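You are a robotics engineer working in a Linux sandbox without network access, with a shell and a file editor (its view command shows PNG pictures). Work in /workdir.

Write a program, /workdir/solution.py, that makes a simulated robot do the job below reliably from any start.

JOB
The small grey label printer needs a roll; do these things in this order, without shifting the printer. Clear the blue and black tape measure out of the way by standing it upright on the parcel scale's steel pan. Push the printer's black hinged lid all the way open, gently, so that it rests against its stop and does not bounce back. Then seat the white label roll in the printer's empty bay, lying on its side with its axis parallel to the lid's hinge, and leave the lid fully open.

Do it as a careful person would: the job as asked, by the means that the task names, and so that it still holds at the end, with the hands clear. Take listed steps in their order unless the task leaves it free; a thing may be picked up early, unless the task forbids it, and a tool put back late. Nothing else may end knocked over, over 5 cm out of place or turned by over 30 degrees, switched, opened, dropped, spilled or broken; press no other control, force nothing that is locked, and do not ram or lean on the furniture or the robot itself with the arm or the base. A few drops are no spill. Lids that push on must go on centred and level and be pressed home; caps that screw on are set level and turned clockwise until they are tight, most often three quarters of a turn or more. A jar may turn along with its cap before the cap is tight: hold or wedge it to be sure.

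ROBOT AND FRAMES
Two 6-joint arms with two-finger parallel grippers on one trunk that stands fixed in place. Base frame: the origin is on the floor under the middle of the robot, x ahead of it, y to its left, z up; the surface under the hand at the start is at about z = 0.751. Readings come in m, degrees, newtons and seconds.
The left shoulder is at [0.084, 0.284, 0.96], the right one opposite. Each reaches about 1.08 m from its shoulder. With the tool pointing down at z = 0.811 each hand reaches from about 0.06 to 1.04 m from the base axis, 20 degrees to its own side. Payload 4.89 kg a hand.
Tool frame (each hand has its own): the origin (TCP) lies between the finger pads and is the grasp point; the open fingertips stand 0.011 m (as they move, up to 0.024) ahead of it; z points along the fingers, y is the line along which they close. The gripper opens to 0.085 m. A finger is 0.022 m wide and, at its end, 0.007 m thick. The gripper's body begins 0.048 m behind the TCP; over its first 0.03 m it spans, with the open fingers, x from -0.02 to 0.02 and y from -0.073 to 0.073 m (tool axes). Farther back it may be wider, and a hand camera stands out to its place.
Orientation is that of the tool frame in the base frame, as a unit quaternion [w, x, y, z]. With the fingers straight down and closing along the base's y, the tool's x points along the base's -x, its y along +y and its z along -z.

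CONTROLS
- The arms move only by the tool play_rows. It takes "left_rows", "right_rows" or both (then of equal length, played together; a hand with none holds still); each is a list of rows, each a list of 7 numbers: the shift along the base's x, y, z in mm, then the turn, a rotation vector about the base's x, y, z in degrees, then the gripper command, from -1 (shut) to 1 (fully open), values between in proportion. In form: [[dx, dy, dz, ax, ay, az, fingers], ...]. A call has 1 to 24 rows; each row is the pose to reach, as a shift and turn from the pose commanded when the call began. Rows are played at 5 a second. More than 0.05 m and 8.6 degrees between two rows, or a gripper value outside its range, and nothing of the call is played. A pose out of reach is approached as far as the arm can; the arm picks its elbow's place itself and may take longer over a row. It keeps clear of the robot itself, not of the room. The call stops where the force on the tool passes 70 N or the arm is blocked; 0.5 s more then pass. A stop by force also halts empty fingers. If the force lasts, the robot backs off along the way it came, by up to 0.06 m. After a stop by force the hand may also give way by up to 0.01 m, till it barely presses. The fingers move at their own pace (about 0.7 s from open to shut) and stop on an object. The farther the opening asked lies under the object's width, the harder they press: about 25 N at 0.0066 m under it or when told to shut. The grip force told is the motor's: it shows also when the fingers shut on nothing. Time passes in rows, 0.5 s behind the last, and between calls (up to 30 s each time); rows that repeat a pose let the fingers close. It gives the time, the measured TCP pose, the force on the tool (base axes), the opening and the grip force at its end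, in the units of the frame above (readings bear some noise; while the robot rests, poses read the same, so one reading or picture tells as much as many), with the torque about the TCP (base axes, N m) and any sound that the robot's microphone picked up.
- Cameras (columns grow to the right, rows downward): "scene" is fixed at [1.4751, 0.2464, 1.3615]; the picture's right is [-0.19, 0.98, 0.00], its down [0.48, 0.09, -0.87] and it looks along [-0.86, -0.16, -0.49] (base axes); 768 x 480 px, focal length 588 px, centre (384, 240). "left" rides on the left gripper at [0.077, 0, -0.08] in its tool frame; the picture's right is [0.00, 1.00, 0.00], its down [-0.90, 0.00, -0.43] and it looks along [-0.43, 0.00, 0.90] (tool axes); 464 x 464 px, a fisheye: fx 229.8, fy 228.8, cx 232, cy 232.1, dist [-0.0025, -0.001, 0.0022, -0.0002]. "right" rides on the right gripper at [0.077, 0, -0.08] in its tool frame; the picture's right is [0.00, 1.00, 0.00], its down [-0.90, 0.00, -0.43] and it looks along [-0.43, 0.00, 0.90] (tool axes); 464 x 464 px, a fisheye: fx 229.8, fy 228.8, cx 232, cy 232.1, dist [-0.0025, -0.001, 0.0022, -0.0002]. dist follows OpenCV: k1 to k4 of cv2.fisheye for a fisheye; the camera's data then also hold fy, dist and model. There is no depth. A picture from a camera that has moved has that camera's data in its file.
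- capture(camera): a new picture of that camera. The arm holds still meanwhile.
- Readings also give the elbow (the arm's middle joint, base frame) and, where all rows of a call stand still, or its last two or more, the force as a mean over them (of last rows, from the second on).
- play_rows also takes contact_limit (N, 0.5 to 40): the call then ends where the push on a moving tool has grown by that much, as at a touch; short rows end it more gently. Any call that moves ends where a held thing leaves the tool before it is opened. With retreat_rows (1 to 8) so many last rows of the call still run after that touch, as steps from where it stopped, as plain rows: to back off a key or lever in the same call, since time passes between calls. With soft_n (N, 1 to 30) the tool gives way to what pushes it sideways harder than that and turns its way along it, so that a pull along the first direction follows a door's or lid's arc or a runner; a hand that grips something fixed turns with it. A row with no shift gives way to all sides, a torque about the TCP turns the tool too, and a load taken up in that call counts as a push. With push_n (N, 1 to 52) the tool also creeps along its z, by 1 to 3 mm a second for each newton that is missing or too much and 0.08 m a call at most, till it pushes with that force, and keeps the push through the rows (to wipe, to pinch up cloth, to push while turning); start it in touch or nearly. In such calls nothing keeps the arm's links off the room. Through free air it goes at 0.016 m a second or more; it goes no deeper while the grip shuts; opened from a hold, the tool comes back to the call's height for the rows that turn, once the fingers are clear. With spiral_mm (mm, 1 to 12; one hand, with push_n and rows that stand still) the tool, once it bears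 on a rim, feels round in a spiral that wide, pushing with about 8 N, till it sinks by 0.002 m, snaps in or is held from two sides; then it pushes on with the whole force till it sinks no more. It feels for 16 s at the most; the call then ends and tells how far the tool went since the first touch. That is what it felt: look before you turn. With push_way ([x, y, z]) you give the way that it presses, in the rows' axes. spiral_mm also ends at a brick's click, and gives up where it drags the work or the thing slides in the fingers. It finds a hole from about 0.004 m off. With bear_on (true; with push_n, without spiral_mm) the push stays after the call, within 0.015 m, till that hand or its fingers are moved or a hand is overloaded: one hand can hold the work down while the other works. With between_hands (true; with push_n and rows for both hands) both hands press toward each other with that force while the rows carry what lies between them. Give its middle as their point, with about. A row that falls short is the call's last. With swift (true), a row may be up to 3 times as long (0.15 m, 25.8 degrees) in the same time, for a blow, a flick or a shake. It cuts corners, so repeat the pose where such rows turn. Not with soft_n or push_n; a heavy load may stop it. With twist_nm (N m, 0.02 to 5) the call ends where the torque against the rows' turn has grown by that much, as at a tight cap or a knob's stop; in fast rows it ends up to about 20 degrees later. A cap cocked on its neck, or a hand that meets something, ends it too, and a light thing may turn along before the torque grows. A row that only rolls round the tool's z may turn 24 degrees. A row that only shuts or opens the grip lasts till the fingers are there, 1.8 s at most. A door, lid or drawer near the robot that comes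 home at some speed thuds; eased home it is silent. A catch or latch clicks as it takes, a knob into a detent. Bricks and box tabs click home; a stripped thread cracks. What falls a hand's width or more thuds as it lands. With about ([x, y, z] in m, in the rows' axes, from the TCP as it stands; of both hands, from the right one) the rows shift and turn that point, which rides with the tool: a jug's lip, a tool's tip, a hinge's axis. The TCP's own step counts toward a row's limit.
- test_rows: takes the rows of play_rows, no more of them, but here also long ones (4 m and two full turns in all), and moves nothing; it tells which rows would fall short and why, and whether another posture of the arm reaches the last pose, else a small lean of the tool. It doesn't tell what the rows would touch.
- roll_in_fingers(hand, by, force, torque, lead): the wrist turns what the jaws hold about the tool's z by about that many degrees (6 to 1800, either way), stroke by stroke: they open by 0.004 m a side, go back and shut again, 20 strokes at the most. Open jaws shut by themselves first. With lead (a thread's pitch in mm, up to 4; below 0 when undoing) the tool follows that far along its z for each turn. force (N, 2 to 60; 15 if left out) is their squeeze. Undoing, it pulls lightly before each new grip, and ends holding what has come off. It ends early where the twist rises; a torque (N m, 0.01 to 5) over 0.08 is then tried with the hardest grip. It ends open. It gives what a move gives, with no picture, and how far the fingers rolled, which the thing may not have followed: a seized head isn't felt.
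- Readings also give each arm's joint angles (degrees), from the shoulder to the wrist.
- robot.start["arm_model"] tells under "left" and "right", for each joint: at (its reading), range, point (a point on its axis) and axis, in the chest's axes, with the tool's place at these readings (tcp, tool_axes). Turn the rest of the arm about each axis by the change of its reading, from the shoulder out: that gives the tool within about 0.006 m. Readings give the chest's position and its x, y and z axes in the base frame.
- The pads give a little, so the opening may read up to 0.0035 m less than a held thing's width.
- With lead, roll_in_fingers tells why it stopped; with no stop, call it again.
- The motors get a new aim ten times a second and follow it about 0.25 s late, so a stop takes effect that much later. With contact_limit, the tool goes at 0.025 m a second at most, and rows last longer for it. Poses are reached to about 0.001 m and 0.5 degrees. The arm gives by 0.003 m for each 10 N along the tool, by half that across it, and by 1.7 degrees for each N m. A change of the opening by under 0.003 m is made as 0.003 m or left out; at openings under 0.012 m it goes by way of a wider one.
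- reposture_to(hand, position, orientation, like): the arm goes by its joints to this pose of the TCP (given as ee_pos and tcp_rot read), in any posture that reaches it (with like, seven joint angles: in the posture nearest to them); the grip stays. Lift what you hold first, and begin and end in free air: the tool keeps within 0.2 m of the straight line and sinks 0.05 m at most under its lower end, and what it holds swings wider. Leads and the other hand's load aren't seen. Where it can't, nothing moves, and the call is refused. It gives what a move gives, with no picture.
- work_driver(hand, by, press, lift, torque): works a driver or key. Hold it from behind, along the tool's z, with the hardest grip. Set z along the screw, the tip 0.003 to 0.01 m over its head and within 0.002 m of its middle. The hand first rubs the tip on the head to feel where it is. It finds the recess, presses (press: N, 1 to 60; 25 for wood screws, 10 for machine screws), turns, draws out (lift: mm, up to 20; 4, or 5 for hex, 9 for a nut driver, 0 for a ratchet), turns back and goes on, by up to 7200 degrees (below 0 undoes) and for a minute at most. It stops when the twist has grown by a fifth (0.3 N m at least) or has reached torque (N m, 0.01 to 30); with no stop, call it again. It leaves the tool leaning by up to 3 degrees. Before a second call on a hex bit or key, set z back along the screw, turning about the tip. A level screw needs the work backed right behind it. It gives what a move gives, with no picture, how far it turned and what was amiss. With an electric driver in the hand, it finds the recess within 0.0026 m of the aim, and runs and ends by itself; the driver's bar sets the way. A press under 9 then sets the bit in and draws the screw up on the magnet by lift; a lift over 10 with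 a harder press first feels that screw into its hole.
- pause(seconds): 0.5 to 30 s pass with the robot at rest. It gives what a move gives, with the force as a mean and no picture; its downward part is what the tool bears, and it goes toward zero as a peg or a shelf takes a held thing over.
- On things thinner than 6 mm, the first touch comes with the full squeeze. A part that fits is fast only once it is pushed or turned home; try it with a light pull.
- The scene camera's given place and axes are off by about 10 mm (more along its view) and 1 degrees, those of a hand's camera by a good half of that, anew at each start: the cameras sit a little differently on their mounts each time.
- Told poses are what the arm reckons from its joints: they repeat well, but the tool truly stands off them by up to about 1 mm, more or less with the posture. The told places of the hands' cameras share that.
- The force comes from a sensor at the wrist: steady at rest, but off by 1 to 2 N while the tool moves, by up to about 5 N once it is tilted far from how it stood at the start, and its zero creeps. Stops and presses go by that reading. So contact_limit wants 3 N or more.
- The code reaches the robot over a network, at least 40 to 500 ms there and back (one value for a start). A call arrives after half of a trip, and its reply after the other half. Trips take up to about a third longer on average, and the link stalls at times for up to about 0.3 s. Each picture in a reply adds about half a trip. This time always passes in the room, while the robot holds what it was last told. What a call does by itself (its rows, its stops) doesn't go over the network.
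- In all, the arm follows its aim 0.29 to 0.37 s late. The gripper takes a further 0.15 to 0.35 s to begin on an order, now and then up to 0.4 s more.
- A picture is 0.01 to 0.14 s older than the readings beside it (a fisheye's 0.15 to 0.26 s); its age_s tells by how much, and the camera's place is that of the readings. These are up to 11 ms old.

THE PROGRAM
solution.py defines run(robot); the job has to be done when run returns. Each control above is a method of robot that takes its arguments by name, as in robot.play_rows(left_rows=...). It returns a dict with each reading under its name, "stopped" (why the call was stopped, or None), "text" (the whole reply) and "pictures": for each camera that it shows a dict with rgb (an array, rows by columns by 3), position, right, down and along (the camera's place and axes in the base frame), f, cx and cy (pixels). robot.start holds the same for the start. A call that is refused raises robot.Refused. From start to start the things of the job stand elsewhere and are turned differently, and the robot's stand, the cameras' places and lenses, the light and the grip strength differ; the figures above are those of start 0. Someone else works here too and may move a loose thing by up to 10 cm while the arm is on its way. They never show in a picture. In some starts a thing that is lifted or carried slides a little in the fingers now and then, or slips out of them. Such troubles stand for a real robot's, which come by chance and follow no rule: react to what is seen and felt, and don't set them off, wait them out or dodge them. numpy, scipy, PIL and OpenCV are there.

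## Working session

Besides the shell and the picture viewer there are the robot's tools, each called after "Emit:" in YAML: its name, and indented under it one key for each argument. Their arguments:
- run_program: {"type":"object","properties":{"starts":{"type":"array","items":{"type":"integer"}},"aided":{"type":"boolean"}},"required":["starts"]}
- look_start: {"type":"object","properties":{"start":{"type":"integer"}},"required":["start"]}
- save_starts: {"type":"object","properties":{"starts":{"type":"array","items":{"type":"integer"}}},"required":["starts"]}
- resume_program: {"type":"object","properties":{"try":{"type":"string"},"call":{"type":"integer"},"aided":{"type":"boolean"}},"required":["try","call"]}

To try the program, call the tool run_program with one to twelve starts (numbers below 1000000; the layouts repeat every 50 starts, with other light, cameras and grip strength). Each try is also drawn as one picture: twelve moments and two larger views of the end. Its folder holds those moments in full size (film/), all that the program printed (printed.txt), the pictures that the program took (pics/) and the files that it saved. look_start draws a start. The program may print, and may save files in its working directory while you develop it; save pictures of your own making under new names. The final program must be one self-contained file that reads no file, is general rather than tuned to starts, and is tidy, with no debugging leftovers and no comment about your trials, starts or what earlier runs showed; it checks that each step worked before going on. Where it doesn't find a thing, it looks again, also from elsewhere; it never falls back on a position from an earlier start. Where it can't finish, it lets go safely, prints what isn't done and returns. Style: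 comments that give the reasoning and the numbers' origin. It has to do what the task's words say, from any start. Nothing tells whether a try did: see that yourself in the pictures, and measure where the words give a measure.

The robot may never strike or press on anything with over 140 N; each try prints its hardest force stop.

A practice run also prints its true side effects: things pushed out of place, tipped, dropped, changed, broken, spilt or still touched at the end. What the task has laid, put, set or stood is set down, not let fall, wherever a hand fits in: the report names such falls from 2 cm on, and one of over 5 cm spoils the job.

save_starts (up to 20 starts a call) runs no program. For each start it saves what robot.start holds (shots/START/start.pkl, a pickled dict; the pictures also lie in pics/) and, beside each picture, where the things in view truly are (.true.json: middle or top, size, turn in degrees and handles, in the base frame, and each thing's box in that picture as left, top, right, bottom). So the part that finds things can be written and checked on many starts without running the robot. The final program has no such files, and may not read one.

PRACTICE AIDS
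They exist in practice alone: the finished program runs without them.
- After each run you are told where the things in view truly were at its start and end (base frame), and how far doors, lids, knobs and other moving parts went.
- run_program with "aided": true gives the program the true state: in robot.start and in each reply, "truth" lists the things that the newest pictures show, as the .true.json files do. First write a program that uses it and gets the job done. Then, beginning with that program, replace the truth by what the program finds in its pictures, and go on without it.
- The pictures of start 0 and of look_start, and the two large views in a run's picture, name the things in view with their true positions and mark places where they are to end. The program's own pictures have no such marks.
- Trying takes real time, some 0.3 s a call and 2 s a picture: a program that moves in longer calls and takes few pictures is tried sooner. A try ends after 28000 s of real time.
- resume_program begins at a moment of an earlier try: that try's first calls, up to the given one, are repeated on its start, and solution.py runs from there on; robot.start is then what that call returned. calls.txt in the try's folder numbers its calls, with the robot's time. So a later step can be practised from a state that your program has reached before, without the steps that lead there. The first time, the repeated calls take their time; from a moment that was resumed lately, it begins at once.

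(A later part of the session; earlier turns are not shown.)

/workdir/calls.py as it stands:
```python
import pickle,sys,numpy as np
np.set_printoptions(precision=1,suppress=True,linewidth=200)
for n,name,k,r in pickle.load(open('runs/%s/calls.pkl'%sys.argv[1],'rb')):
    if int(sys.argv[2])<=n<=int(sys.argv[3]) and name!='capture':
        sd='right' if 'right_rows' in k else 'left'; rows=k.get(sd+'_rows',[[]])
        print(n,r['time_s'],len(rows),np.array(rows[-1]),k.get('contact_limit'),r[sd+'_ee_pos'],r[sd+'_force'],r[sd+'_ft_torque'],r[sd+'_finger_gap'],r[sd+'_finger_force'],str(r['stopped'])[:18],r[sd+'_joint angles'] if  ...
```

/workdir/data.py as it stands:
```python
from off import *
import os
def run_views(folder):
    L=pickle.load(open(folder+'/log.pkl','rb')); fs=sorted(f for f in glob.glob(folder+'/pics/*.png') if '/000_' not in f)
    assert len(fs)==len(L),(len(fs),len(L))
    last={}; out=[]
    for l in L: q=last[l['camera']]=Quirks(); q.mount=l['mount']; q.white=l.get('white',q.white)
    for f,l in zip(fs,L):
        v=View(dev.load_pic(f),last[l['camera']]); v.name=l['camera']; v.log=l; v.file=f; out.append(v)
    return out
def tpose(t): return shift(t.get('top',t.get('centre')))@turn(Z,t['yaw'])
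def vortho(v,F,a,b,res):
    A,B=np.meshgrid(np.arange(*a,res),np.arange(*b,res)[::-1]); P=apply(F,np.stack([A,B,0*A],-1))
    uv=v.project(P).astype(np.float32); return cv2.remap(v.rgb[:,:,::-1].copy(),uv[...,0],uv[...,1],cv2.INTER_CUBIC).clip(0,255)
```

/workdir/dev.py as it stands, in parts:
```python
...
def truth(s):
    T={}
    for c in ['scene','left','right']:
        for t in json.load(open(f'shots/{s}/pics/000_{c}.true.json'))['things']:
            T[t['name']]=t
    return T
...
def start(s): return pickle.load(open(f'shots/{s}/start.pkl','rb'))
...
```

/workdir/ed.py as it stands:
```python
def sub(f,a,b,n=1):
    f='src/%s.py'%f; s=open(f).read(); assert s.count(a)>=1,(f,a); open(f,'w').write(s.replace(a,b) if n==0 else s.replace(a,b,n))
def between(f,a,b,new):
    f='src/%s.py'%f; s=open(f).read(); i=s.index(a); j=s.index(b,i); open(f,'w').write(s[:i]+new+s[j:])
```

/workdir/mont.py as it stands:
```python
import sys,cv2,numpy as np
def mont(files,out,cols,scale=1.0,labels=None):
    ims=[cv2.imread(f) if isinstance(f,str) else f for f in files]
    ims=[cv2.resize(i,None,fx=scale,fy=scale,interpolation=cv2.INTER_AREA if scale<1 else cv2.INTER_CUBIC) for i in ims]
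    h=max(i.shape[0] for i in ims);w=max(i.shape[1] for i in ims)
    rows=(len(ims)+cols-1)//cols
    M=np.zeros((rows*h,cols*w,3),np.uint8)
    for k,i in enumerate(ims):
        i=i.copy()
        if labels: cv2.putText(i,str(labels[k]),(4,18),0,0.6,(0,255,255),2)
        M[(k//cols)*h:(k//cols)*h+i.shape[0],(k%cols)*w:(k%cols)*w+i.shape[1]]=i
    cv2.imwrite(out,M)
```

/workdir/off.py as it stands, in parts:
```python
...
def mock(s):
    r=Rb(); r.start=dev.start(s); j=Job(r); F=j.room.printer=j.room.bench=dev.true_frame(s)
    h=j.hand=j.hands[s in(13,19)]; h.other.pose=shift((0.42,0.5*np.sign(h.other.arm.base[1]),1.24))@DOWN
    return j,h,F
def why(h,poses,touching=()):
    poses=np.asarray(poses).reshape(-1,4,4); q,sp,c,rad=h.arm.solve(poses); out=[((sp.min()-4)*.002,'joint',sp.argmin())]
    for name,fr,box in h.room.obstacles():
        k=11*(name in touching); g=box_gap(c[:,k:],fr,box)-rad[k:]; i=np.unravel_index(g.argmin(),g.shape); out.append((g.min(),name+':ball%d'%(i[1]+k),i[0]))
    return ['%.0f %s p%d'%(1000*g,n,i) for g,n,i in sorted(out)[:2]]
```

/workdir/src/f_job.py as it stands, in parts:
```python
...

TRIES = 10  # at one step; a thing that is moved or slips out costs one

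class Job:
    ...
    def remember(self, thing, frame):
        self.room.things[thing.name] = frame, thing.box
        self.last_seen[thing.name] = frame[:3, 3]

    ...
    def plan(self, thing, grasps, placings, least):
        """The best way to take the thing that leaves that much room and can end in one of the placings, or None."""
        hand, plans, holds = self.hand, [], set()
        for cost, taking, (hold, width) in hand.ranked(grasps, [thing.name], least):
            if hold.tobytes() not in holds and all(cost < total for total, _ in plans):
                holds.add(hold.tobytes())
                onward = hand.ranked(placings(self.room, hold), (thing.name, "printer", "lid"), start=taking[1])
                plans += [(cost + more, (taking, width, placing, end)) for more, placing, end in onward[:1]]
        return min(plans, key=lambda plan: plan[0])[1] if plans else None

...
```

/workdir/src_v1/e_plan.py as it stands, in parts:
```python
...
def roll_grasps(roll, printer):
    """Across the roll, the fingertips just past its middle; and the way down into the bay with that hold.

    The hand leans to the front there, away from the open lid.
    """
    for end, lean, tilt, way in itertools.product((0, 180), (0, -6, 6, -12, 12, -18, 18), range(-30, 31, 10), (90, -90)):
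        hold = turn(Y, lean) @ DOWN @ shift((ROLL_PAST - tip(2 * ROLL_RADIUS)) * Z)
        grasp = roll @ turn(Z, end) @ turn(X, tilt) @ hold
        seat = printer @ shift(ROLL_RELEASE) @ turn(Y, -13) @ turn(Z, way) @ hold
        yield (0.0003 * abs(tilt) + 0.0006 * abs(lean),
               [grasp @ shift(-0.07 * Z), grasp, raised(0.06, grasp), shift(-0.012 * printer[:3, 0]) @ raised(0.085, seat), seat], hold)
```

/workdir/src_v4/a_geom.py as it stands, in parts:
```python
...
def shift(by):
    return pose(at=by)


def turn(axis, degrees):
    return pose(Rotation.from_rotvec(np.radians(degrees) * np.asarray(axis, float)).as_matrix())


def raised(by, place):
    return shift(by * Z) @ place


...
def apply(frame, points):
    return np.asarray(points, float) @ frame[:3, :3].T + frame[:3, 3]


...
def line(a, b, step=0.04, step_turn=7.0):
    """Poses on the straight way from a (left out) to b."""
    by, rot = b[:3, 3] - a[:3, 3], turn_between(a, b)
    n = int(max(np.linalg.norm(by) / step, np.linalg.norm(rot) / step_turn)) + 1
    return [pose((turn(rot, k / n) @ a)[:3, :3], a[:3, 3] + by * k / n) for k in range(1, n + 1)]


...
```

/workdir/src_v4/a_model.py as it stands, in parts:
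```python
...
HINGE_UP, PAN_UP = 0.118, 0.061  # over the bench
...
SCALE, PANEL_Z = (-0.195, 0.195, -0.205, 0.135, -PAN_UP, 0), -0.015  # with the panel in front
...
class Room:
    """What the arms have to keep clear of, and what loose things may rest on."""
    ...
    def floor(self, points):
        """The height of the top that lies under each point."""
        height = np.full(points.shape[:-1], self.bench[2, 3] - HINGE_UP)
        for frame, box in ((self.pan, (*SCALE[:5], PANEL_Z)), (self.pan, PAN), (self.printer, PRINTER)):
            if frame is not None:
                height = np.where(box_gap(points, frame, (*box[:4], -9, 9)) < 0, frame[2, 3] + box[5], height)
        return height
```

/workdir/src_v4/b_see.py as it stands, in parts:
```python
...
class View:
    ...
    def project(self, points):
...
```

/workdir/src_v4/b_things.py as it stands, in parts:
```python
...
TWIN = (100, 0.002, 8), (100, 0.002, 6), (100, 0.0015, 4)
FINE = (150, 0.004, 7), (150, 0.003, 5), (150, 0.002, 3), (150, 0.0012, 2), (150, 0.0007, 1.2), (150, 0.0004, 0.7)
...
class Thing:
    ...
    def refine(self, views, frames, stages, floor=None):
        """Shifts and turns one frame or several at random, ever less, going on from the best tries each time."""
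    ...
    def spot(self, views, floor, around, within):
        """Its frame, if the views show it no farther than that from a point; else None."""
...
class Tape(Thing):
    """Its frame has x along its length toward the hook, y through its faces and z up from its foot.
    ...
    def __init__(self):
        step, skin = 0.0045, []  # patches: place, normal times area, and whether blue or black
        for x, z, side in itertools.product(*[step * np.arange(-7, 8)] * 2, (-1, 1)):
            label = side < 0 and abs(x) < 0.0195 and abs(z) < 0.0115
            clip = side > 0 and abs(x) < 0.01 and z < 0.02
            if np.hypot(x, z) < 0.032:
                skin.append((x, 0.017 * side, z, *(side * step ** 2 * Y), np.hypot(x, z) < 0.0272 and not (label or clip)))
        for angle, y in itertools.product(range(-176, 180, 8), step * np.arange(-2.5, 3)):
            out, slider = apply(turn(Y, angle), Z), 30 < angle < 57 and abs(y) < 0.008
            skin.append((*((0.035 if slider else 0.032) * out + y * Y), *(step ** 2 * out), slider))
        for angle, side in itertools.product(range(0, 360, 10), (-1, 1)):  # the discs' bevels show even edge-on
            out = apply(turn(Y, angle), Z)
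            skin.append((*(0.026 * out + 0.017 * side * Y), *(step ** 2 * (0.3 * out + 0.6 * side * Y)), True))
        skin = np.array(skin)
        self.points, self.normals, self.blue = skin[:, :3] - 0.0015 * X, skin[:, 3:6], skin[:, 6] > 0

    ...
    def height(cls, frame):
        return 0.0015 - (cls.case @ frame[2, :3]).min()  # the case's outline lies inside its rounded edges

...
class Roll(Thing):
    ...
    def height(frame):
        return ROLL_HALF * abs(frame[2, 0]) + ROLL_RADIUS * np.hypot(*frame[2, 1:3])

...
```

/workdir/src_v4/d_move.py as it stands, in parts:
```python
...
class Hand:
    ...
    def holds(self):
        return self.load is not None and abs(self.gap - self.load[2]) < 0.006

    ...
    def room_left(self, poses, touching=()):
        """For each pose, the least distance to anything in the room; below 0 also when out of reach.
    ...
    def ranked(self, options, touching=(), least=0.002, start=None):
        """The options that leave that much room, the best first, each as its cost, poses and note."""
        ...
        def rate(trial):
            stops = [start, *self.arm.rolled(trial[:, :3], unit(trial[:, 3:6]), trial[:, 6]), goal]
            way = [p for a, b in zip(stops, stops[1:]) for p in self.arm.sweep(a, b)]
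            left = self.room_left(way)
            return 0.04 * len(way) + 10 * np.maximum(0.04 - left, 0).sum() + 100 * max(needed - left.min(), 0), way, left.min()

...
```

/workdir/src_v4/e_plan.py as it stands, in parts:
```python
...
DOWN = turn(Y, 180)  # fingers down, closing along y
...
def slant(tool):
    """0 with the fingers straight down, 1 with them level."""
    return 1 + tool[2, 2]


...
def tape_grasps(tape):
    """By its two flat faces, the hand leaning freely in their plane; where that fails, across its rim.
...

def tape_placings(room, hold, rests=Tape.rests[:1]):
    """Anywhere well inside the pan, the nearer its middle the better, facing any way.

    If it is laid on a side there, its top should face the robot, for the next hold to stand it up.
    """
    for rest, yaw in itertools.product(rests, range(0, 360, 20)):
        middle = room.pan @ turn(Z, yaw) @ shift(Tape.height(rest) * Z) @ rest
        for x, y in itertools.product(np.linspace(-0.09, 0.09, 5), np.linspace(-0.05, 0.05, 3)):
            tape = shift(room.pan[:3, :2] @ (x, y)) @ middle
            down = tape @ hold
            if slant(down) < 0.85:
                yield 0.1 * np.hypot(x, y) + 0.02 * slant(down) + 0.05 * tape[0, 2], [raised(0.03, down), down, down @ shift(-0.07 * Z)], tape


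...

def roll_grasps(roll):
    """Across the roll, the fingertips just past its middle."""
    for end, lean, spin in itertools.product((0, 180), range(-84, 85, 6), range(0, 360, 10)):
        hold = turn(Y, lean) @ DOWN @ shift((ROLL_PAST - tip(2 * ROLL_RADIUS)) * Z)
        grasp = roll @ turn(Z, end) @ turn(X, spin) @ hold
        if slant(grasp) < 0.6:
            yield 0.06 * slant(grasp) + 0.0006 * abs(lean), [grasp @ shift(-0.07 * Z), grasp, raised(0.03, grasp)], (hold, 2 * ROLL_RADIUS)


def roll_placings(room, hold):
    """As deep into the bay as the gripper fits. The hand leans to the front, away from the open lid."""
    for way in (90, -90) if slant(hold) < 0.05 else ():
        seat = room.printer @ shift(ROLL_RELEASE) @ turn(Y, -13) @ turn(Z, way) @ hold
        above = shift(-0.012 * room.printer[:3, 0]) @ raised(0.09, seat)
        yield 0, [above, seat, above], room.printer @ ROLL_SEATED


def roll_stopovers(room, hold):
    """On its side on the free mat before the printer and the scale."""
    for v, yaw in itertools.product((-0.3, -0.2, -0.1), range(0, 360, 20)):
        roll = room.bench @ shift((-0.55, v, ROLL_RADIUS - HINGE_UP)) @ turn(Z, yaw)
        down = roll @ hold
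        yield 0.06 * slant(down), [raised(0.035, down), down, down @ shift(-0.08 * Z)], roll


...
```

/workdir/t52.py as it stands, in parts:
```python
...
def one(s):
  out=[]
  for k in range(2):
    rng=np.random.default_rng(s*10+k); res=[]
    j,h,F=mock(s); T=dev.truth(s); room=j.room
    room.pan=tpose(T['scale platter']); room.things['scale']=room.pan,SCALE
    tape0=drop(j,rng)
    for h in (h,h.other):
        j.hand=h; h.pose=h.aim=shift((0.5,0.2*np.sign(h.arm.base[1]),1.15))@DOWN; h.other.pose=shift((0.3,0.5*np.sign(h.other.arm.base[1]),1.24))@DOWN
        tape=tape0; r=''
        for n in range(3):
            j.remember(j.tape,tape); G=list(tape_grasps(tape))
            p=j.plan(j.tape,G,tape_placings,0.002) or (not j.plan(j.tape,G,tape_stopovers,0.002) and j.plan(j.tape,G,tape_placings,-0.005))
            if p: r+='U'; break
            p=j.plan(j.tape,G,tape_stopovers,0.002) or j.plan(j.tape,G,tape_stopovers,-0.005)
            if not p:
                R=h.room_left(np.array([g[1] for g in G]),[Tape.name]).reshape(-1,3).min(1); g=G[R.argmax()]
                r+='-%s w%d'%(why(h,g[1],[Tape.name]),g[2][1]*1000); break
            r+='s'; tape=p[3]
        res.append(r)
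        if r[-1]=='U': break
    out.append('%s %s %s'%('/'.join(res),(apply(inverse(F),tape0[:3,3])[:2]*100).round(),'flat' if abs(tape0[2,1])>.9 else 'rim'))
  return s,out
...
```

View /workdir/runs/032_start4/film.png

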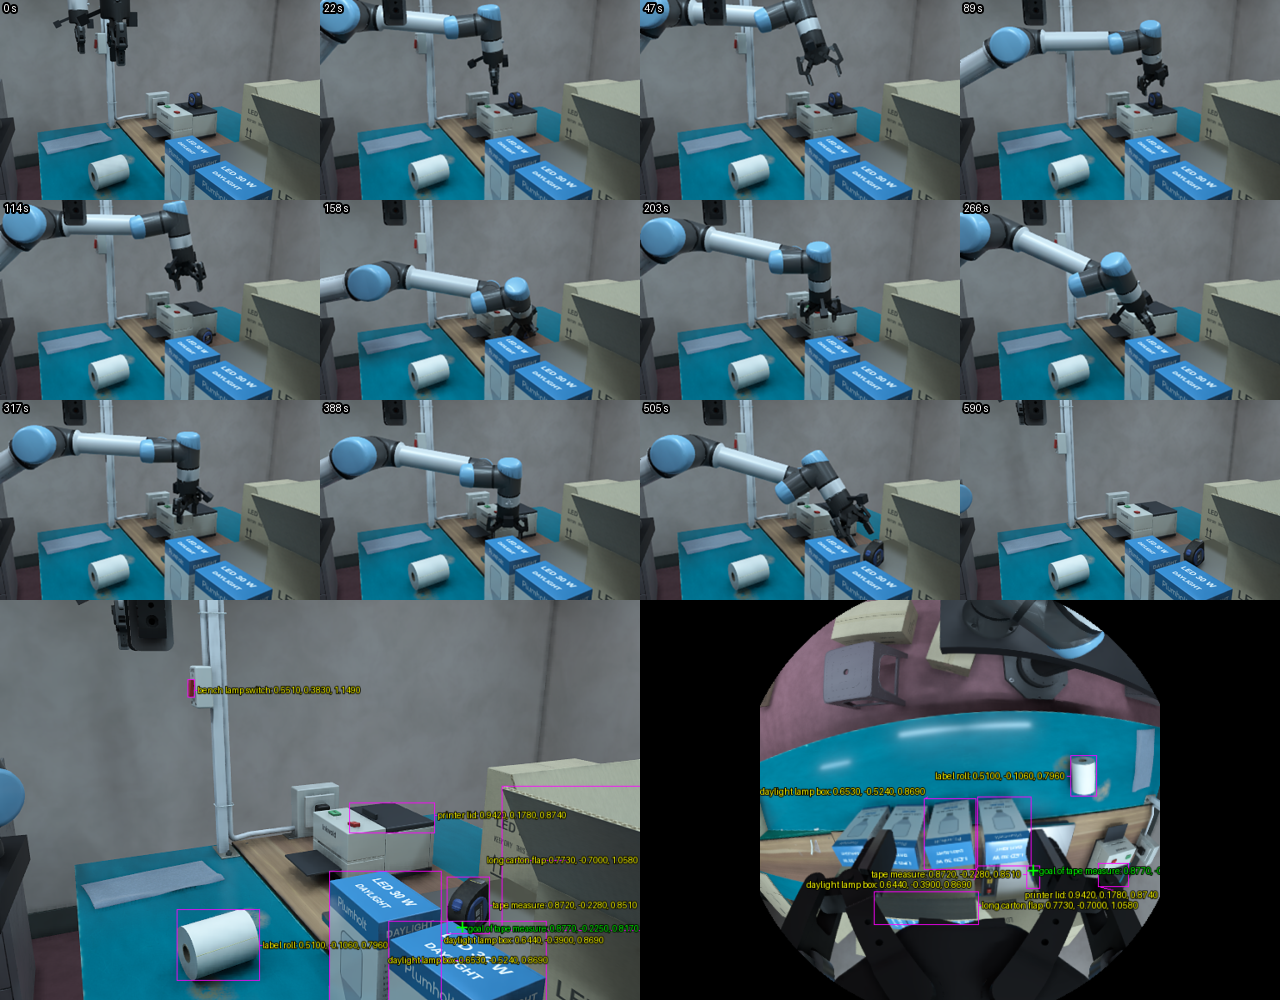

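```bash
cd /workdir && cat off.py | head -60; cat > t53.py <<'E'
from data import *
L=pickle.load(open('runs/032_start4/log.pkl','rb'))[-1]
j,h,F=mock(4); room=j.room
room.printer,room.bench,room.pan,room.things=L['printer'],L['bench'],L['pan'],dict(L['things'])
h.pose=h.aim=L['hand']; h.other.pose=shift((0.3,-0.5,1.24))@DOWN
tape=room.things[Tape.name][0]; print(tape.round(3))
G=[g for g in tape_grasps(tape) if g[2][1]<0.04]
R=h.room_left(np.array([g[1] for g in G]),[Tape.name]).reshape(-1,3).min(1)
for g,r in zip(G,R):
    if slant(g[1][1])<0.75:
        on=h.ranked(tape_placings(room,g[2][0]),(Tape.name,'printer','lid'))
        print(g[1][1][:3,2].round(2),round(r*1000),len(on),why(h,g[1],[Tape.name])[:1])
E
python3 t53.py
```

```text
import dev,time,glob,pickle
exec(''.join(open('src/%s.py'%n).read() for n in ['a_geom','a_model','b_see','b_printer']+(['b_things'] if glob.glob('src/b_things.py') else [])+['c_arm','d_move','e_plan','f_job']))
class Rb: pass
def mock(s):
    r=Rb(); r.start=dev.start(s); j=Job(r); F=j.room.printer=j.room.bench=dev.true_frame(s)
    h=j.hand=j.hands[s in(13,19)]; h.other.pose=shift((0.42,0.5*np.sign(h.other.arm.base[1]),1.24))@DOWN
    return j,h,F
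def why(h,poses,touching=()):
    poses=np.asarray(poses).reshape(-1,4,4); q,sp,c,rad=h.arm.solve(poses); out=[((sp.min()-4)*.002,'joint',sp.argmin())]
    for name,fr,box in h.room.obstacles():
        k=11*(name in touching); g=box_gap(c[:,k:],fr,box)-rad[k:]; i=np.unravel_index(g.argmin(),g.shape); out.append((g.min(),name+':ball%d'%(i[1]+k),i[0]))
    return ['%.0f %s p%d'%(1000*g,n,i) for g,n,i in sorted(out)[:2]]
[[-0.168 -0.477 -0.863  0.871]
 [-0.091  0.879 -0.468 -0.219]
 [ 0.982  0.    -0.191  0.851]
 [ 0.     0.     0.     1.   ]]
[ 0.83  0.45 -0.33] -59 22 ['-59 lamp boxes:ball16 p0']
[ 0.8   0.44 -0.41] -55 27 ['-55 lamp boxes:ball16 p0']
[ 0.77  0.42 -0.48] -42 29 ['-42 lamp boxes:ball17 p1']
[ 0.73  0.4  -0.56] -28 32 ['-28 lamp boxes:ball15 p0']
[ 0.68  0.37 -0.63] -12 35 ['-12 joint p0']
[ 0.63  0.34 -0.69] -12 29 ['-12 joint p0']
[ 0.58  0.31 -0.75] -12 22 ['-12 joint p0']
[ 0.52  0.28 -0.81] -12 12 ['-12 joint p0']
[ 0.45  0.25 -0.86] -12 3 ['-12 joint p0']
[ 0.39  0.21 -0.9 ] -12 0 ['-12 joint p0']
[ 0.32  0.17 -0.93] -12 0 ['-12 joint p0']
[ 0.24  0.13 -0.96] -12 0 ['-12 joint p0']
[ 0.17  0.09 -0.98] -12 0 ['-12 joint p0']
[ 0.09  0.05 -0.99] -12 0 ['-12 joint p0']
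[ 0.02  0.01 -1.  ] -12 0 ['-12 joint p0']
[-0.06 -0.03 -1.  ] -12 0 ['-12 joint p0']
[-0.14 -0.07 -0.99] -12 0 ['-12 joint p0']
[-0.21 -0.12 -0.97] -12 0 ['-12 joint p0']
[-0.29 -0.16 -0.95] -12 0 ['-12 joint p0']
[-0.36 -0.19 -0.91] -12 0 ['-12 joint p0']
[-0.43 -0.23 -0.87] -12 0 ['-12 joint p0']
[-0.49 -0.27 -0.83] -12 0 ['-12 joint p0']
[-0.55 -0.3  -0.78] -12 0 ['-12 joint p0']
[-0.61 -0.33 -0.72] -12 0 ['-12 joint p0']
[-0.66 -0.36 -0.66] -12 0 ['-12 joint p0']
[-0.71 -0.39 -0.59] -24 0 ['-24 shut carton:ball16 p0']
[-0.75 -0.41 -0.52] -47 0 ['-47 shut carton:ball16 p0']
[-0.79 -0.43 -0.44] -59 0 ['-59 shut carton:ball16 p0']
[-0.82 -0.44 -0.36] -83 0 ['-83 shut carton:ball17 p0']
[-0.85 -0.46 -0.28] -102 0 ['-102 shut carton:ball17 p0']
[ 0.83  0.45 -0.33] -59 30 ['-59 lamp boxes:ball16 p0']
[ 0.8   0.44 -0.41] -55 38 ['-55 lamp boxes:ball16 p0']
[ 0.77  0.42 -0.48] -42 43 ['-42 lamp boxes:ball17 p1']
[ 0.73  0.4  -0.56] -28 48 ['-28 lamp boxes:ball15 p0']
[ 0.68  0.37 -0.63] -12 53 ['-12 joint p0']
[ 0.63  0.34 -0.69] -12 15 ['-12 joint p0']
[ 0.58  0.31 -0.75] -12 10 ['-12 joint p0']
[ 0.52  0.28 -0.81] -12 1 ['-12 joint p0']
[ 0.45  0.25 -0.86] -12 1 ['-12 joint p0']
[ 0.39  0.21 -0.9 ] -12 0 ['-12 joint p0']
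[ 0.32  0.17 -0.93] -12 0 ['-12 joint p0']
[ 0.24  0.13 -0.96] -12 0 ['-12 joint p0']
[ 0.17  0.09 -0.98] -12 0 ['-12 joint p0']
[ 0.09  0.05 -0.99] -12 0 ['-12 joint p0']
[ 0.02  0.01 -1.  ] -12 0 ['-12 joint p0']
[-0.06 -0.03 -1.  ] -12 0 ['-12 joint p0']
[-0.14 -0.07 -0.99] -12 0 ['-12 joint p0']
[-0.21 -0.12 -0.97] -12 0 ['-12 joint p0']
[-0.29 -0.16 -0.95] -12 0 ['-12 joint p0']
[-0.36 -0.19 -0.91] -12 0 ['-12 joint p0']
[-0.43 -0.23 -0.87] -12 0 ['-12 joint p0']
[-0.49 -0.27 -0.83] -12 0 ['-12 joint p0']
[-0.55 -0.3  -0.78] -12 0 ['-12 joint p0']
[-0.61 -0.33 -0.72] -12 0 ['-12 joint p0']
[-0.66 -0.36 -0.66] -12 0 ['-12 joint p0']
[-0.71 -0.39 -0.59] -24 0 ['-24 shut carton:ball16 p0']
[-0.75 -0.41 -0.52] -47 0 ['-47 shut carton:ball16 p0']
[-0.79 -0.43 -0.44] -59 0 ['-59 shut carton:ball16 p0']
[-0.82 -0.44 -0.36] -83 0 ['-83 shut carton:ball17 p0']
[-0.85 -0.46 -0.28] -102 0 ['-102 shut carton:ball17 p0']
```

```bash
cd /workdir && cat tapeset.py | head -40; cat > t54.py <<'E'
from data import *
V=run_views('runs/032_start4'); T=Tape(); ims=[]
for n in (56,71,80,96,113,132):
    vs=[v for v in V if v.log['n']<=n][-3:]; L=vs[-1].log
    room=Room(); room.printer,room.bench,room.pan=L['printer'],L['bench'],L['pan']
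    t=L['truth']['tape measure']; c=np.array(t['centre'])
    rating=lambda f:sum(T.rate(v,f[None],0.002)[0] for v in vs)
    f=T.spot(vs,room.floor,c,0.15); print(n,t['yaw'],'found',round(np.degrees(np.arctan2(f[1,0],f[0,0]))),f[2,:3].round(),round(rating(f),2))
    for rest in T.rests[1:3]:
        r=[T.refine(vs,shift(c)@turn(Z,t['yaw']+a)@rest,TWIN+FINE[3:],room.floor) for a in range(0,360,30)]
        print('   ',*['%d:%.1f'%((np.degrees(np.arctan2(g[1,0],g[0,0]))-t['yaw']+15)%360-15,rating(g)) for g in r])
    row=[]
    for v in vs:
        p=v.project(c).astype(int); im=cv2.getRectSubPix(v.rgb.astype(np.uint8),(110,110),(float(p[0]),float(p[1]))); row.append(cv2.resize(im,None,fx=2,fy=2,interpolation=cv2.INTER_CUBIC))
    ims.append(np.vstack(row))
cv2.imwrite('m.png',np.hstack(ims)[:,:,::-1])
E
python3 t54.py
```

```text
from data import *
import os
def tape_true(t):
    return tpose(t)@(turn(Z,180)@turn(Y,-101) if t['tilt']==101 else np.eye(4))
def sets(pat='runs/02[2-8]*'):
    for run in sorted(glob.glob(pat)):
        if not os.path.exists(run+'/notes.txt'): continue
        N=[int(l.split()[0][1:]) for l in open(run+'/notes.txt') if ' found tape' in l]
        if not N: continue
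        V=run_views(run)
        for n in N:
            vs=[v for v in V if v.log['n']<=n][-3:]; t=vs[-1].log['truth']['tape measure']
            yield run[5:],n,vs,t
56 -2.0 found -2 [ 0. -1.  0.] 12.14
    330:7.4 65:8.7 89:10.0 91:10.1 92:10.0 125:8.3 176:7.3 243:8.6 272:10.4 274:10.4 273:10.4 299:8.9
    1:12.1 0:12.1 22:10.6 82:8.0 155:9.3 179:10.6 179:10.6 180:10.6 204:9.6 235:8.6 332:10.1 0:12.1
71 -3.0 found -6 [ 0. -1.  0.] 12.92
    317:8.6 64:9.5 84:10.8 94:10.9 92:10.9 119:9.4 177:7.7 246:9.7 268:11.3 268:11.3 268:11.3 294:9.8
    -2:12.9 -3:12.9 33:10.9 52:9.9 153:10.4 181:11.7 181:11.7 188:11.4 212:10.4 304:9.5 341:11.6 -2:12.9
80 3.0 found 3 [ 0. -1. -0.] 13.12
    323:6.4 63:7.3 89:8.5 89:8.6 89:8.6 115:7.6 184:6.2 244:7.7 262:8.5 270:8.7 270:8.7 294:8.0
    2:10.4 2:10.4 22:9.3 62:7.3 156:8.2 179:9.0 180:9.0 186:8.9 207:8.5 267:6.9 338:9.0 -3:10.4
96 0.0 found 0 [ 0. -1.  0.] 13.73
    322:8.4 65:9.9 89:11.6 89:11.6 90:11.6 125:9.3 182:8.2 238:10.1 266:11.8 272:11.8 272:11.8 294:10.2
    1:13.7 1:13.7 18:12.0 65:9.4 157:11.3 177:12.2 182:12.2 186:12.0 208:10.8 305:9.7 328:11.4 0:13.7
113 -24.0 found 158 [0. 1. 0.] 10.81
    2:10.2 1:10.2 24:7.8 52:5.3 156:8.2 179:10.6 181:10.8 181:10.8 202:8.9 274:4.5 334:7.8 0:10.2
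    318:6.8 69:8.8 91:10.8 91:10.9 91:10.9 113:8.9 183:6.0 246:8.8 271:10.7 271:10.7 271:10.7 292:8.7
132 164.0 found -106 [ 0. -1.  0.] 12.81
    0:12.8 0:12.7 24:8.8 38:7.3 152:8.7 181:12.4 180:12.4 180:12.3 200:10.1 294:5.8 -13:10.6 0:12.7
    33:7.4 67:10.1 90:12.8 90:12.8 90:12.8 116:9.8 173:7.4 235:8.6 271:12.8 271:12.8 270:12.8 293:9.3
```

View /workdir/m.png

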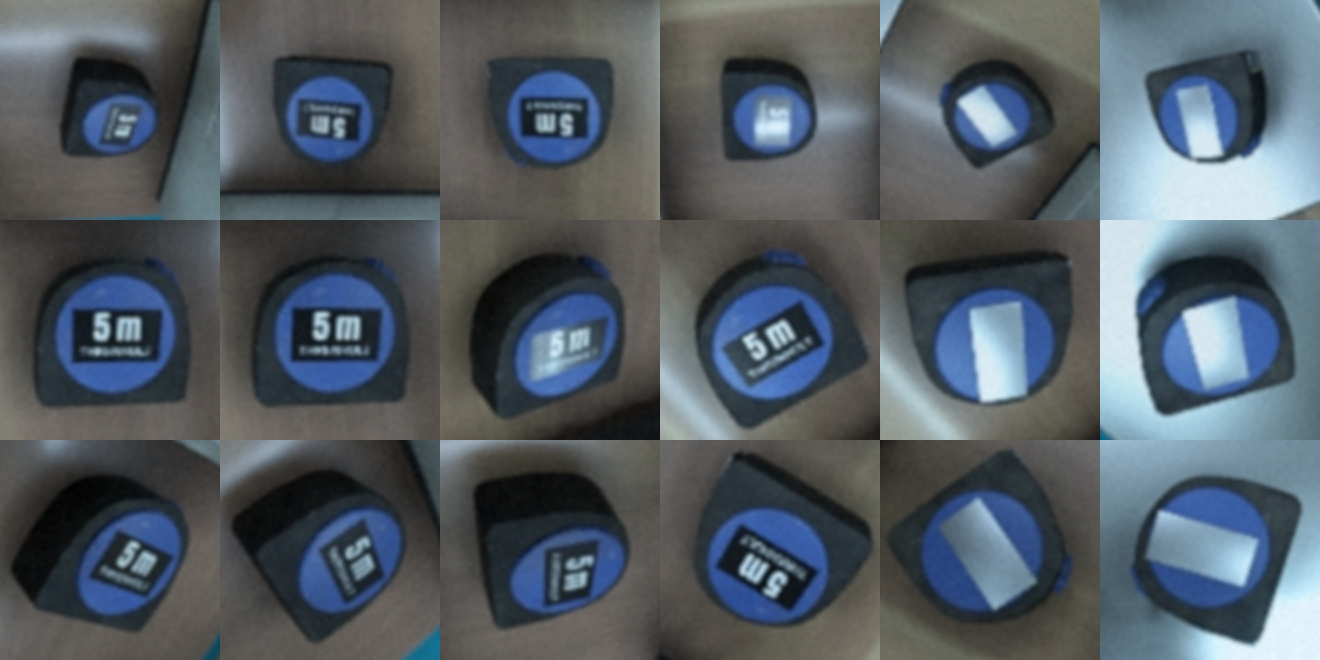

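```bash
cd /workdir && cat > t55.py <<'E'
from data import *
ims=[]
for run,ks in (('runs/032_start10',(0,5)),('runs/031_start57',(0,5))):
    V=run_views(run)
    for k in ks:
        v=V[k]; F=V[-1].log['bench']@shift((0,0,-0.115))
        im=vortho(v,F,(-0.6,0.4),(-0.8,0.4),0.003).astype(np.uint8).copy()
        for u in np.arange(-0.5,0.4,0.1): cv2.line(im,(int((u+.6)/.003),0),(int((u+.6)/.003),8 if abs(u)>.01 else 400),(0,255,255),1)
        for w in np.arange(-0.7,0.4,0.1): cv2.line(im,(0,int((.4-w)/.003)),(8 if abs(w)>.01 else 400,int((.4-w)/.003)),(0,255,255),1)
        ims.append(im)
cv2.imwrite('m.png',np.hstack(ims))
E
python3 t55.py
```

```text
(no output)
```

View /workdir/m.png

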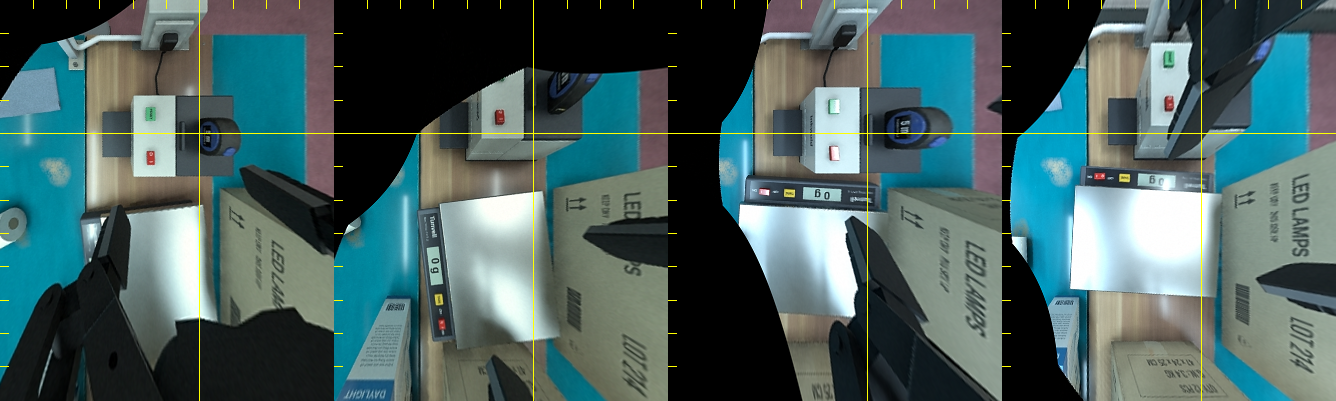

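```bash
cd /workdir && python3 - <<'E'
from ed import *
sub('b_things','abs(x) < 0.01 and z < 0.02','abs(x) < 0.01 and z > -0.02')
sub('a_model','''PAN = (''','''BOARD = (-0.34, 0.04, -2, 0.33, -HINGE_UP, -0.115)  # the wood on which the printer and the scale stand
PAN = (''')
sub('a_model','for frame, box in ((self.pan,','for frame, box in ((self.bench, BOARD), (self.pan,')
sub('f_job','TRIES = 10','TRIES = 20')
E
python3 t54.py; python3 - <<'E'
import dev
m=dev.start(4)['arm_model']; print(m['left']['range'], m['right']['range'])
E
python3 calls.py 032_start4 84 88;python3 calls.py 032_start4 101 105; python3 calls.py 032_start4 155 162
```

```text
56 -2.0 found -3 [ 0. -1.  0.] 13.35
    10:7.6 61:9.6 87:11.3 87:11.3 92:11.1 117:9.6 179:8.3 234:8.7 271:11.0 274:11.0 274:11.0 291:9.8
    0:13.3 0:13.4 32:10.7 81:9.0 156:10.1 177:11.3 177:11.3 178:11.4 215:10.1 263:9.2 333:10.9 0:13.3
71 -3.0 found -4 [ 0. -1.  0.] 13.75
    329:8.6 72:10.8 87:11.9 87:11.9 90:11.9 126:10.0 186:8.6 237:9.6 270:11.8 270:11.8 271:11.8 290:10.5
    -1:13.7 -1:13.7 26:11.8 81:9.7 156:11.1 182:12.3 182:12.3 182:12.3 210:11.0 264:9.6 342:12.3 -1:13.8
80 3.0 found 6 [ 0. -1.  0.] 12.74
    323:8.0 65:9.3 87:10.7 88:10.8 93:10.6 119:9.1 185:7.8 244:9.2 271:10.7 271:10.7 270:10.7 288:9.7
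    2:12.7 2:12.8 30:10.5 64:9.0 152:9.6 179:10.9 180:10.9 180:10.9 212:9.8 264:8.5 334:10.8 2:12.7
96 0.0 found 0 [ 0. -1.  0.] 15.13
    323:9.1 68:11.1 88:13.0 88:13.0 93:12.7 120:10.7 181:9.1 239:11.0 270:12.9 270:12.9 271:12.9 288:11.2
    0:15.1 0:15.1 29:12.3 67:10.0 151:11.8 178:13.3 181:13.3 185:13.1 212:11.3 264:9.7 334:12.7 0:15.1
113 -24.0 found -21 [0. 1. 0.] 12.98
    2:13.0 2:13.0 14:11.0 94:5.2 152:8.2 177:10.0 180:10.2 181:10.1 212:7.5 242:5.5 330:8.6 2:13.0
    30:6.9 62:9.3 90:11.9 91:11.9 91:11.9 118:9.1 183:6.7 245:9.4 272:11.9 271:11.9 271:11.8 300:8.8
132 164.0 found 164 [0. 1. 0.] 14.3
    0:14.3 1:14.3 23:10.0 61:5.5 156:8.3 180:10.8 180:10.8 180:10.8 204:8.4 242:6.0 341:10.7 0:14.3
    33:7.4 67:10.1 90:12.8 90:12.8 90:12.8 116:9.8 173:7.4 235:8.6 271:12.8 271:12.8 270:12.8 293:9.3
[[-170.0, 170.0], [-95.0, 112.0], [0.0, 0.0], [2.0, 164.0], [-66.0, 273.0], [-170.0, 170.0], [-175.0, 175.0]] [[-170.0, 170.0], [-95.0, 112.0], [0.0, 0.0], [2.0, 164.0], [-66.0, 273.0], [-170.0, 170.0], [-175.0, 175.0]]
84 286.9 11 [ 25.4  -0.3 -48.8   0.    0.    0.    1. ] 4.0 [0.8379, -0.0081, 0.7837] [0.7, -0.7, 0.8] [0.05, 0.13, 0.07] 0.0852 0.1 None 
85 289.1 4 [ 0.  0.  0.  0.  0.  0. -1.] None [0.8378, -0.008, 0.784] [0.8, -1.1, 0.5] [0.03, 0.02, 0.08] 0.0677 36.6 None 
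86 290.5 3 [ 0.1 -0.3 25.  -0.   0.  -0.  -1. ] None [0.8386, -0.0079, 0.8079] [0.9, -0.6, -2.6] [0.05, 0.12, 0.03] 0.0677 36.1 None 
87 292.6 24 [ -60.7 -168.5   74.1  -77.4   58.9   60.7   -1. ] 5 [0.8349, -0.017, 0.8319] [0.7, -0.7, 0.6] [0.07, 0.11, 0.05] 0.0379 2.3 stopped in row 3 ( 
88 295.2 4 [0. 0. 0. 0. 0. 0. 1.] None [0.835, -0.0171, 0.832] [0.9, -0.4, 0.8] [0.02, 0.16, 0.02] 0.0852 0.1 None 
101 341.9 12 [ 24.1   0.8 -49.4   0.   -0.   -0.    1. ] 4.0 [0.8399, -0.0066, 0.7807] [0.3, -1.3, 0.9] [0.12, 0.09, 0.1] 0.0852 0.1 None 
102 344.1 4 [ 0.  0.  0.  0.  0.  0. -1.] None [0.8398, -0.0068, 0.7809] [-1.6, -1.0, 5.7] [0.39, 0.13, 0.15] 0.0672 36.3 None 
103 345.5 3 [ 0.  0. 25. -0.  0.  0. -1.] None [0.8396, -0.0063, 0.805] [0.7, -0.7, -2.7] [0.06, 0.09, 0.05] 0.0672 36.6 None 
104 351.1 24 [ -62.4 -170.4   77.9  -77.4   57.5   62.7   -1. ] 5 [0.8154, -0.0738, 0.879] [0.3, -0.4, 1.4] [0.09, 0.12, 0.01] 0.0005 1.9 stopped in row 10  
105 353.7 4 [0. 0. 0. 0. 0. 0. 1.] None [0.8155, -0.0737, 0.8791] [0.7, -0.7, 1.5] [0.15, 0.17, 0.0] 0.0852 0.1 None 
155 510.3 11 [ 20.6 -26.3 -43.7  -0.    0.   -0.    1. ] 4.0 [0.8629, -0.2297, 0.8582] [-0.2, -1.1, 2.4] [0.27, 0.11, 0.08] 0.0852 0.0 None 
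156 512.5 4 [ 0.  0.  0.  0.  0.  0. -1.] None [0.8633, -0.2293, 0.8584] [1.1, -1.8, 5.2] [0.32, 0.19, 0.04] 0.0667 36.8 None 
157 514.1 3 [ 0.  0. 25.  0.  0.  0. -1.] None [0.8628, -0.2295, 0.8843] [-0.7, -1.0, 3.0] [0.16, 0.06, 0.04] 0.0653 19.8 None 
158 515.5 5 [ 5.6  5.3  5.  -0.  -0.   0.7 -1. ] 5 [0.8635, -0.2283, 0.8848] [0.5, -0.8, 2.9] [0.23, 0.21, 0.02] 0.0648 33.9 stopped in row 3 ( 
159 517.0 3 [ 0.  0. 25.  0.  0.  0. -1.] None [0.8638, -0.2289, 0.9097] [0.0, -1.0, -0.9] [0.2, 0.09, 0.04] 0.0643 32.8 None 
160 518.9 5 [ 5.1  4.3  3.   0.3 -0.1  0.5 -1. ] 5 [0.869, -0.2247, 0.9118] [0.2, -1.5, -1.0] [0.24, 0.12, 0.06] 0.0643 33.2 None 
161 522.8 24 [ -0.3   0.5 -47.3  -0.   -0.1   0.5  -1. ] 3.0 [0.869, -0.2249, 0.8853] [0.1, -1.0, 0.2] [0.25, 0.15, 0.05] 0.0643 33.2 stopped in row 16  
162 524.4 24 [ -0.2   0.5 -23.7  -0.1  -0.1   0.   -1. ] 3.5 [0.8689, -0.2236, 0.8853] [0.6, -1.1, 0.5] [0.24, 0.21, 0.02] 0.0643 33.3 stopped in row 4 ( 
```

```bash
cd /workdir && python3 - <<'E'
from ed import *
between('e_plan','def tape_placings(','def roll_grasps','''def pan_spots(pan, hold, rests):
    """The tape measure's frames well inside the pan, facing any way, and the poses that set it down so."""
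    for rest, yaw in itertools.product(rests, range(0, 360, 20)):
        middle = pan @ turn(Z, yaw) @ shift(Tape.height(rest) * Z) @ rest
        for x, y in itertools.product(np.linspace(-0.09, 0.09, 5), np.linspace(-0.05, 0.05, 3)):
            tape = shift(pan[:3, :2] @ (x, y)) @ middle
            down = tape @ hold
            if slant(down) < 0.85:
                yield tape, [raised(0.03, down), down, down @ shift(-0.07 * Z)]


def tape_placings(hand, hold):
    """Upright, the nearer the pan's middle the better."""
    for tape, poses in pan_spots(hand.room.pan, hold, Tape.rests[:1]):
        yield 0.1 * np.hypot(*(tape - hand.room.pan)[:2, 3]) + 0.02 * slant(poses[1]), poses, tape


def tape_stopovers(hand, hold):
    """On a side, near the arm and with its top toward it, so that the next hold can stand it up."""
    for tape, poses in pan_spots(hand.room.pan, hold, Tape.rests[1:]):
        yield 0.3 * np.hypot(*(apply(tape, 0.2 * Z) - hand.arm.base)[:2]) + 0.02 * slant(poses[1]), poses, tape


''')
sub('e_plan','''def roll_placings(room, hold):
    """As deep into the bay as the gripper fits. The hand leans to the front, away from the open lid."""
''','''def roll_placings(hand, hold):
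    """As deep into the bay as the gripper fits. The hand leans to the front, away from the open lid."""
    printer = hand.room.printer
''')
sub('e_plan','seat = room.printer @','seat = printer @')
sub('e_plan','-0.012 * room.printer','-0.012 * printer')
sub('e_plan','above], room.printer @','above], printer @')
sub('e_plan','def roll_stopovers(room, hold)','def roll_stopovers(hand, hold)')
sub('e_plan','roll = room.bench @','roll = hand.room.bench @')
sub('f_job','placings(self.room, hold)','placings(hand, hold)')
E
sed -e 's/^    tape0=drop(j,rng)/    rest=Tape.rests[rng.integers(1,5)]; tape0=room.pan@shift((*rng.normal(size=2)*0.03,Tape.height(rest)))@turn(Z,rng.uniform(0,360))@rest/' -e 's/range(3):/range(5):/' -e 's/for k in range(2)/for k in range(4)/' t52.py > t56.py
time python3 t56.py "[4,5,7,10,14,18,24,27,31,34,0,1,13,19,2,3]"; python3 t52.py "[4,5,7,10,14,18,24,27,31,34,0,1,13,19]"
```

```text
4 ['sU [-19. -42.] rim', 'sssss/sU [-15. -40.] rim', 'U [-19. -37.] flat', 'sssss/sU [-14. -41.] rim']
5 ['sU [-11. -39.] rim', 'sU [-13. -39.] flat', 'sU [-13. -41.] rim', 'sU [-10. -38.] rim']
7 ['U [-16. -35.] rim', 'U [-21. -32.] rim', 'sU [-19. -34.] rim', 'sU [-22. -31.] rim']
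10 ['U [-11. -39.] rim', 'U [-13. -32.] flat', 'U [-10. -44.] flat', 'sU [-12. -34.] rim']
14 ['sU [-15. -40.] rim', 'U [-12. -40.] flat', 'U [-12. -28.] flat', 'sU [-12. -39.] rim']
18 ['sU [-15. -31.] flat', 'U [-15. -29.] rim', 'sU [ -7. -36.] rim', 'U [ -8. -34.] rim']
24 ['U [-20. -41.] rim', 'sU [-20. -36.] flat', 'U [-17. -46.] rim', 'sU [-19. -41.] rim']
27 ['U [-15. -27.] rim', 'U [-25. -21.] rim', 'U [-16. -24.] flat', 'U [-18. -27.] flat']
31 ['U [ -8. -32.] flat', 'sU [-11. -35.] flat', 'U [ -8. -31.] flat', 'U [-13. -37.] flat']
34 ['sU [-15. -37.] flat', 'sU [-16. -28.] rim', 'U [-13. -35.] rim', 'U [-15. -35.] flat']
0 ['U [-10. -33.] rim', 'sU [-10. -35.] flat', 'U [-13. -31.] rim', 'sU [-10. -25.] rim']
1 ['U [-14. -31.] rim', 'U [ -8. -37.] flat', 'sU [ -9. -36.] rim', 'U [ -9. -24.] rim']
13 ["-['-12 joint p0', '-11 open carton:ball17 p0'] w32/sssss [-14. -36.] rim", "-['-12 joint p1', '9 shut carton:ball50 p0'] w67/sssss [-13. -37.] flat", "-['-12 joint p1', '5 printer:ball47 p1'] w32/sssss [-17. -34.] rim", 'sU [-15. -33.] rim']
19 ["-['-12 joint p0', '-7 lamp boxes:ball17 p0'] w67/sssss [-13. -37.] flat", 'sU [ -8. -32.] flat', "-['-12 joint p0', '-4 scale:ball11 p1'] w32/sssss [-11. -37.] rim", "-['-6 printer:ball47 p1', '2 scale:ball11 p1'] w67/sssss [ -9. -33.] rim"]
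2 ['sU [ -7. -37.] rim', 'U [-17. -38.] flat', 'sU [-15. -29.] rim', 'U [-12. -34.] flat']
3 ['U [-14. -35.] flat', 'U [-10. -34.] rim', 'U [-12. -35.] rim', 'U [-10. -31.] rim']
4 ['sU [ -8. -23.] flat', 'U [-10. -15.] rim']
5 ["-['-3 scale:ball7 p1', '6 printer:ball12 p1'] w67/sss [-14. -18.] flat", 'ssU [-11. -14.] flat']
7 ['U [-12. -10.] rim', 'sU [ -3. -10.] rim']
10 ['sU [-14. -15.] flat', 'sU [-15. -15.] flat']
14 ['sU [-12. -12.] rim', 'sU [ -1. -11.] rim']
18 ['U [ -4. -11.] rim', 'U [-10. -11.] rim']
24 ['sU [-10. -12.] rim', 'U [-13. -13.] flat']
27 ['sU [-25. -10.] rim', 'U [-22. -10.] rim']
31 ['sU [-12. -11.] rim', 'sU [-13. -11.] rim']
34 ["-['-12 joint p0', '-11 printer:ball11 p1'] w67/-['-12 joint p0', '-11 printer:ball11 p1'] w67 [  0. -11.] flat", "-['-9 scale:ball8 p1', '-7 printer:ball12 p1'] w67/U [ -4. -11.] rim"]
0 ['U [ -6. -11.] rim', 'sU [-14. -11.] rim']
1 ['U [-11. -11.] rim', 'sU [ -8. -12.] rim']
13 ['U [ -6. -11.] rim', 'sU [-13. -11.] rim']
19 ["-['5 printer:ball8 p1', '8 scale:ball8 p1'] w67/sss [ -8. -11.] rim", "-['-2 printer:ball11 p1', '4 printer:ball11 p1'] w67/U [-15. -11.] rim"]
real	5m21.491s
user	10m10.194s
sys	0m20.717s
```

```bash
cd /workdir && cat > t57.py <<'E'
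from data import *
import sys
s,k=int(sys.argv[1]),int(sys.argv[2])
rng=np.random.default_rng(s*10+k)
j,h,F=mock(s); T=dev.truth(s); room=j.room
room.pan=tpose(T['scale platter']); room.things['scale']=room.pan,SCALE
rest=Tape.rests[rng.integers(1,5)]; tape=room.pan@shift((*rng.normal(size=2)*0.03,Tape.height(rest)))@turn(Z,rng.uniform(0,360))@rest
h.pose=h.aim=shift((0.5,0.2*np.sign(h.arm.base[1]),1.15))@DOWN; h.other.pose=shift((0.3,0.5*np.sign(h.other.arm.base[1]),1.24))@DOWN
t0=time.time(); holds={g[2][0].tobytes():g[2][0] for r in Tape.rests for g in tape_grasps(r)}
ok={k for k,v in holds.items() if h.ranked(tape_placings(h,v),(Tape.name,'printer','lid'))}; print(len(holds),len(ok),time.time()-t0)
print('pan',room.pan[:3,3],'printer',F[:3,3])
for rest in Tape.rests[1:]:
  for x,y in ((0,0),(-.09,-.05),(-.09,.05),(.09,-.05),(.09,.05)):
    o=''
    for yaw in range(0,360,20):
        f=shift(apply(room.pan,(x,y,Tape.height(rest))))@turn(Z,yaw-np.degrees(np.arctan2(rest[1,2],rest[0,2])))@rest
        r=h.ranked([g for g in tape_grasps(f) if g[2][0].tobytes() in ok],[Tape.name]); o+=str(min(len(r),9)) if r else '.'
    print(rest[2,:3].round(),f[:2,3].round(2),o)
print(time.time()-t0)
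for n in range(3):
    j.remember(j.tape,tape); G=list(tape_grasps(tape)); print(tape[:2,3].round(2),tape[:3,2].round(1),tape[2,:3].round(),len(h.ranked(G,[Tape.name])))
    p=j.plan(j.tape,G,tape_stopovers,.002)
    if not p: break
    tape=p[3]
E
python3 t57.py 4 1 > o0.txt & python3 t57.py 13 3 > o1.txt; wait; cat o0.txt o1.txt
```

```text
476 116 9.44629168510437
pan [ 0.877 -0.225  0.817] printer [1.0039 0.1819 0.874 ]
[0. 1. 0.] [ 0.88 -0.22] ....2999993.......
[0. 1. 0.] [ 0.79 -0.28] ...59999994.......
[0. 1. 0.] [ 0.78 -0.18] ..69999999998.....
[0. 1. 0.] [ 0.97 -0.27] ..................
[0. 1. 0.] [ 0.96 -0.17] ..................
[ 0. -1.  0.] [ 0.88 -0.22] ....4999993.......
[ 0. -1.  0.] [ 0.79 -0.28] ...59999994.......
[ 0. -1.  0.] [ 0.78 -0.18] ..69999999998.....
[ 0. -1.  0.] [ 0.97 -0.27] ..................
[ 0. -1.  0.] [ 0.96 -0.17] ..................
[-1.  0. -0.] [ 0.88 -0.22] .....28442........
[-1.  0. -0.] [ 0.79 -0.28] ....39957.........
[-1.  0. -0.] [ 0.78 -0.18] ....9995599.......
[-1.  0. -0.] [ 0.97 -0.27] ..................
[-1.  0. -0.] [ 0.96 -0.17] ..................
[ 1.  0. -0.] [ 0.88 -0.22] .....28444........
[ 1.  0. -0.] [ 0.79 -0.28] ....49957.........
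[ 1.  0. -0.] [ 0.78 -0.18] ....9995599.......
[ 1.  0. -0.] [ 0.97 -0.27] ..................
[ 1.  0. -0.] [ 0.96 -0.17] ..................
26.70734715461731
[ 0.89 -0.22] [ 0.5 -0.8 -0.2] [-1.  0. -0.] 6
[ 0.78 -0.18] [ 0.9  0.4 -0.2] [-1.  0. -0.] 131
[ 0.78 -0.18] [ 0.9  0.4 -0.2] [-1.  0. -0.] 131
476 93 9.611218929290771
pan [0.933 0.161 0.807] printer [ 0.6394 -0.0279  0.864 ]
[0. 1. 0.] [0.93 0.16] .........45997....
[0. 1. 0.] [0.92 0.06] ......1899999991..
[0. 1. 0.] [0.84 0.12] .........9999999..
[0. 1. 0.] [1.03 0.2 ] ..................
[0. 1. 0.] [0.95 0.26] ..................
[ 0. -1.  0.] [0.93 0.16] .........56996....
[ 0. -1.  0.] [0.92 0.06] ......199999999...
[ 0. -1.  0.] [0.84 0.12] .........9999999..
[ 0. -1.  0.] [1.03 0.2 ] ..................
[ 0. -1.  0.] [0.95 0.26] ..................
[-1.  0. -0.] [0.93 0.16] ..........232.....
[-1.  0. -0.] [0.92 0.06] ........232116....
[-1.  0. -0.] [0.84 0.12] ..........31.37...
[-1.  0. -0.] [1.03 0.2 ] ..................
[-1.  0. -0.] [0.95 0.26] ..................
[ 1.  0. -0.] [0.93 0.16] ..........234.....
[ 1.  0. -0.] [0.92 0.06] ........232116....
[ 1.  0. -0.] [0.84 0.12] ..........31137...
[ 1.  0. -0.] [1.03 0.2 ] ..................
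[ 1.  0. -0.] [0.95 0.26] ..................
25.27659320831299
[0.96 0.14] [-0.2 -1.  -0.2] [-1.  0. -0.] 14
[0.84 0.12] [-1. -0.  0.] [ 0. -1.  0.] 109
[0.84 0.12] [-0.7 -0.7  0. ] [ 0. -1.  0.] 67
```

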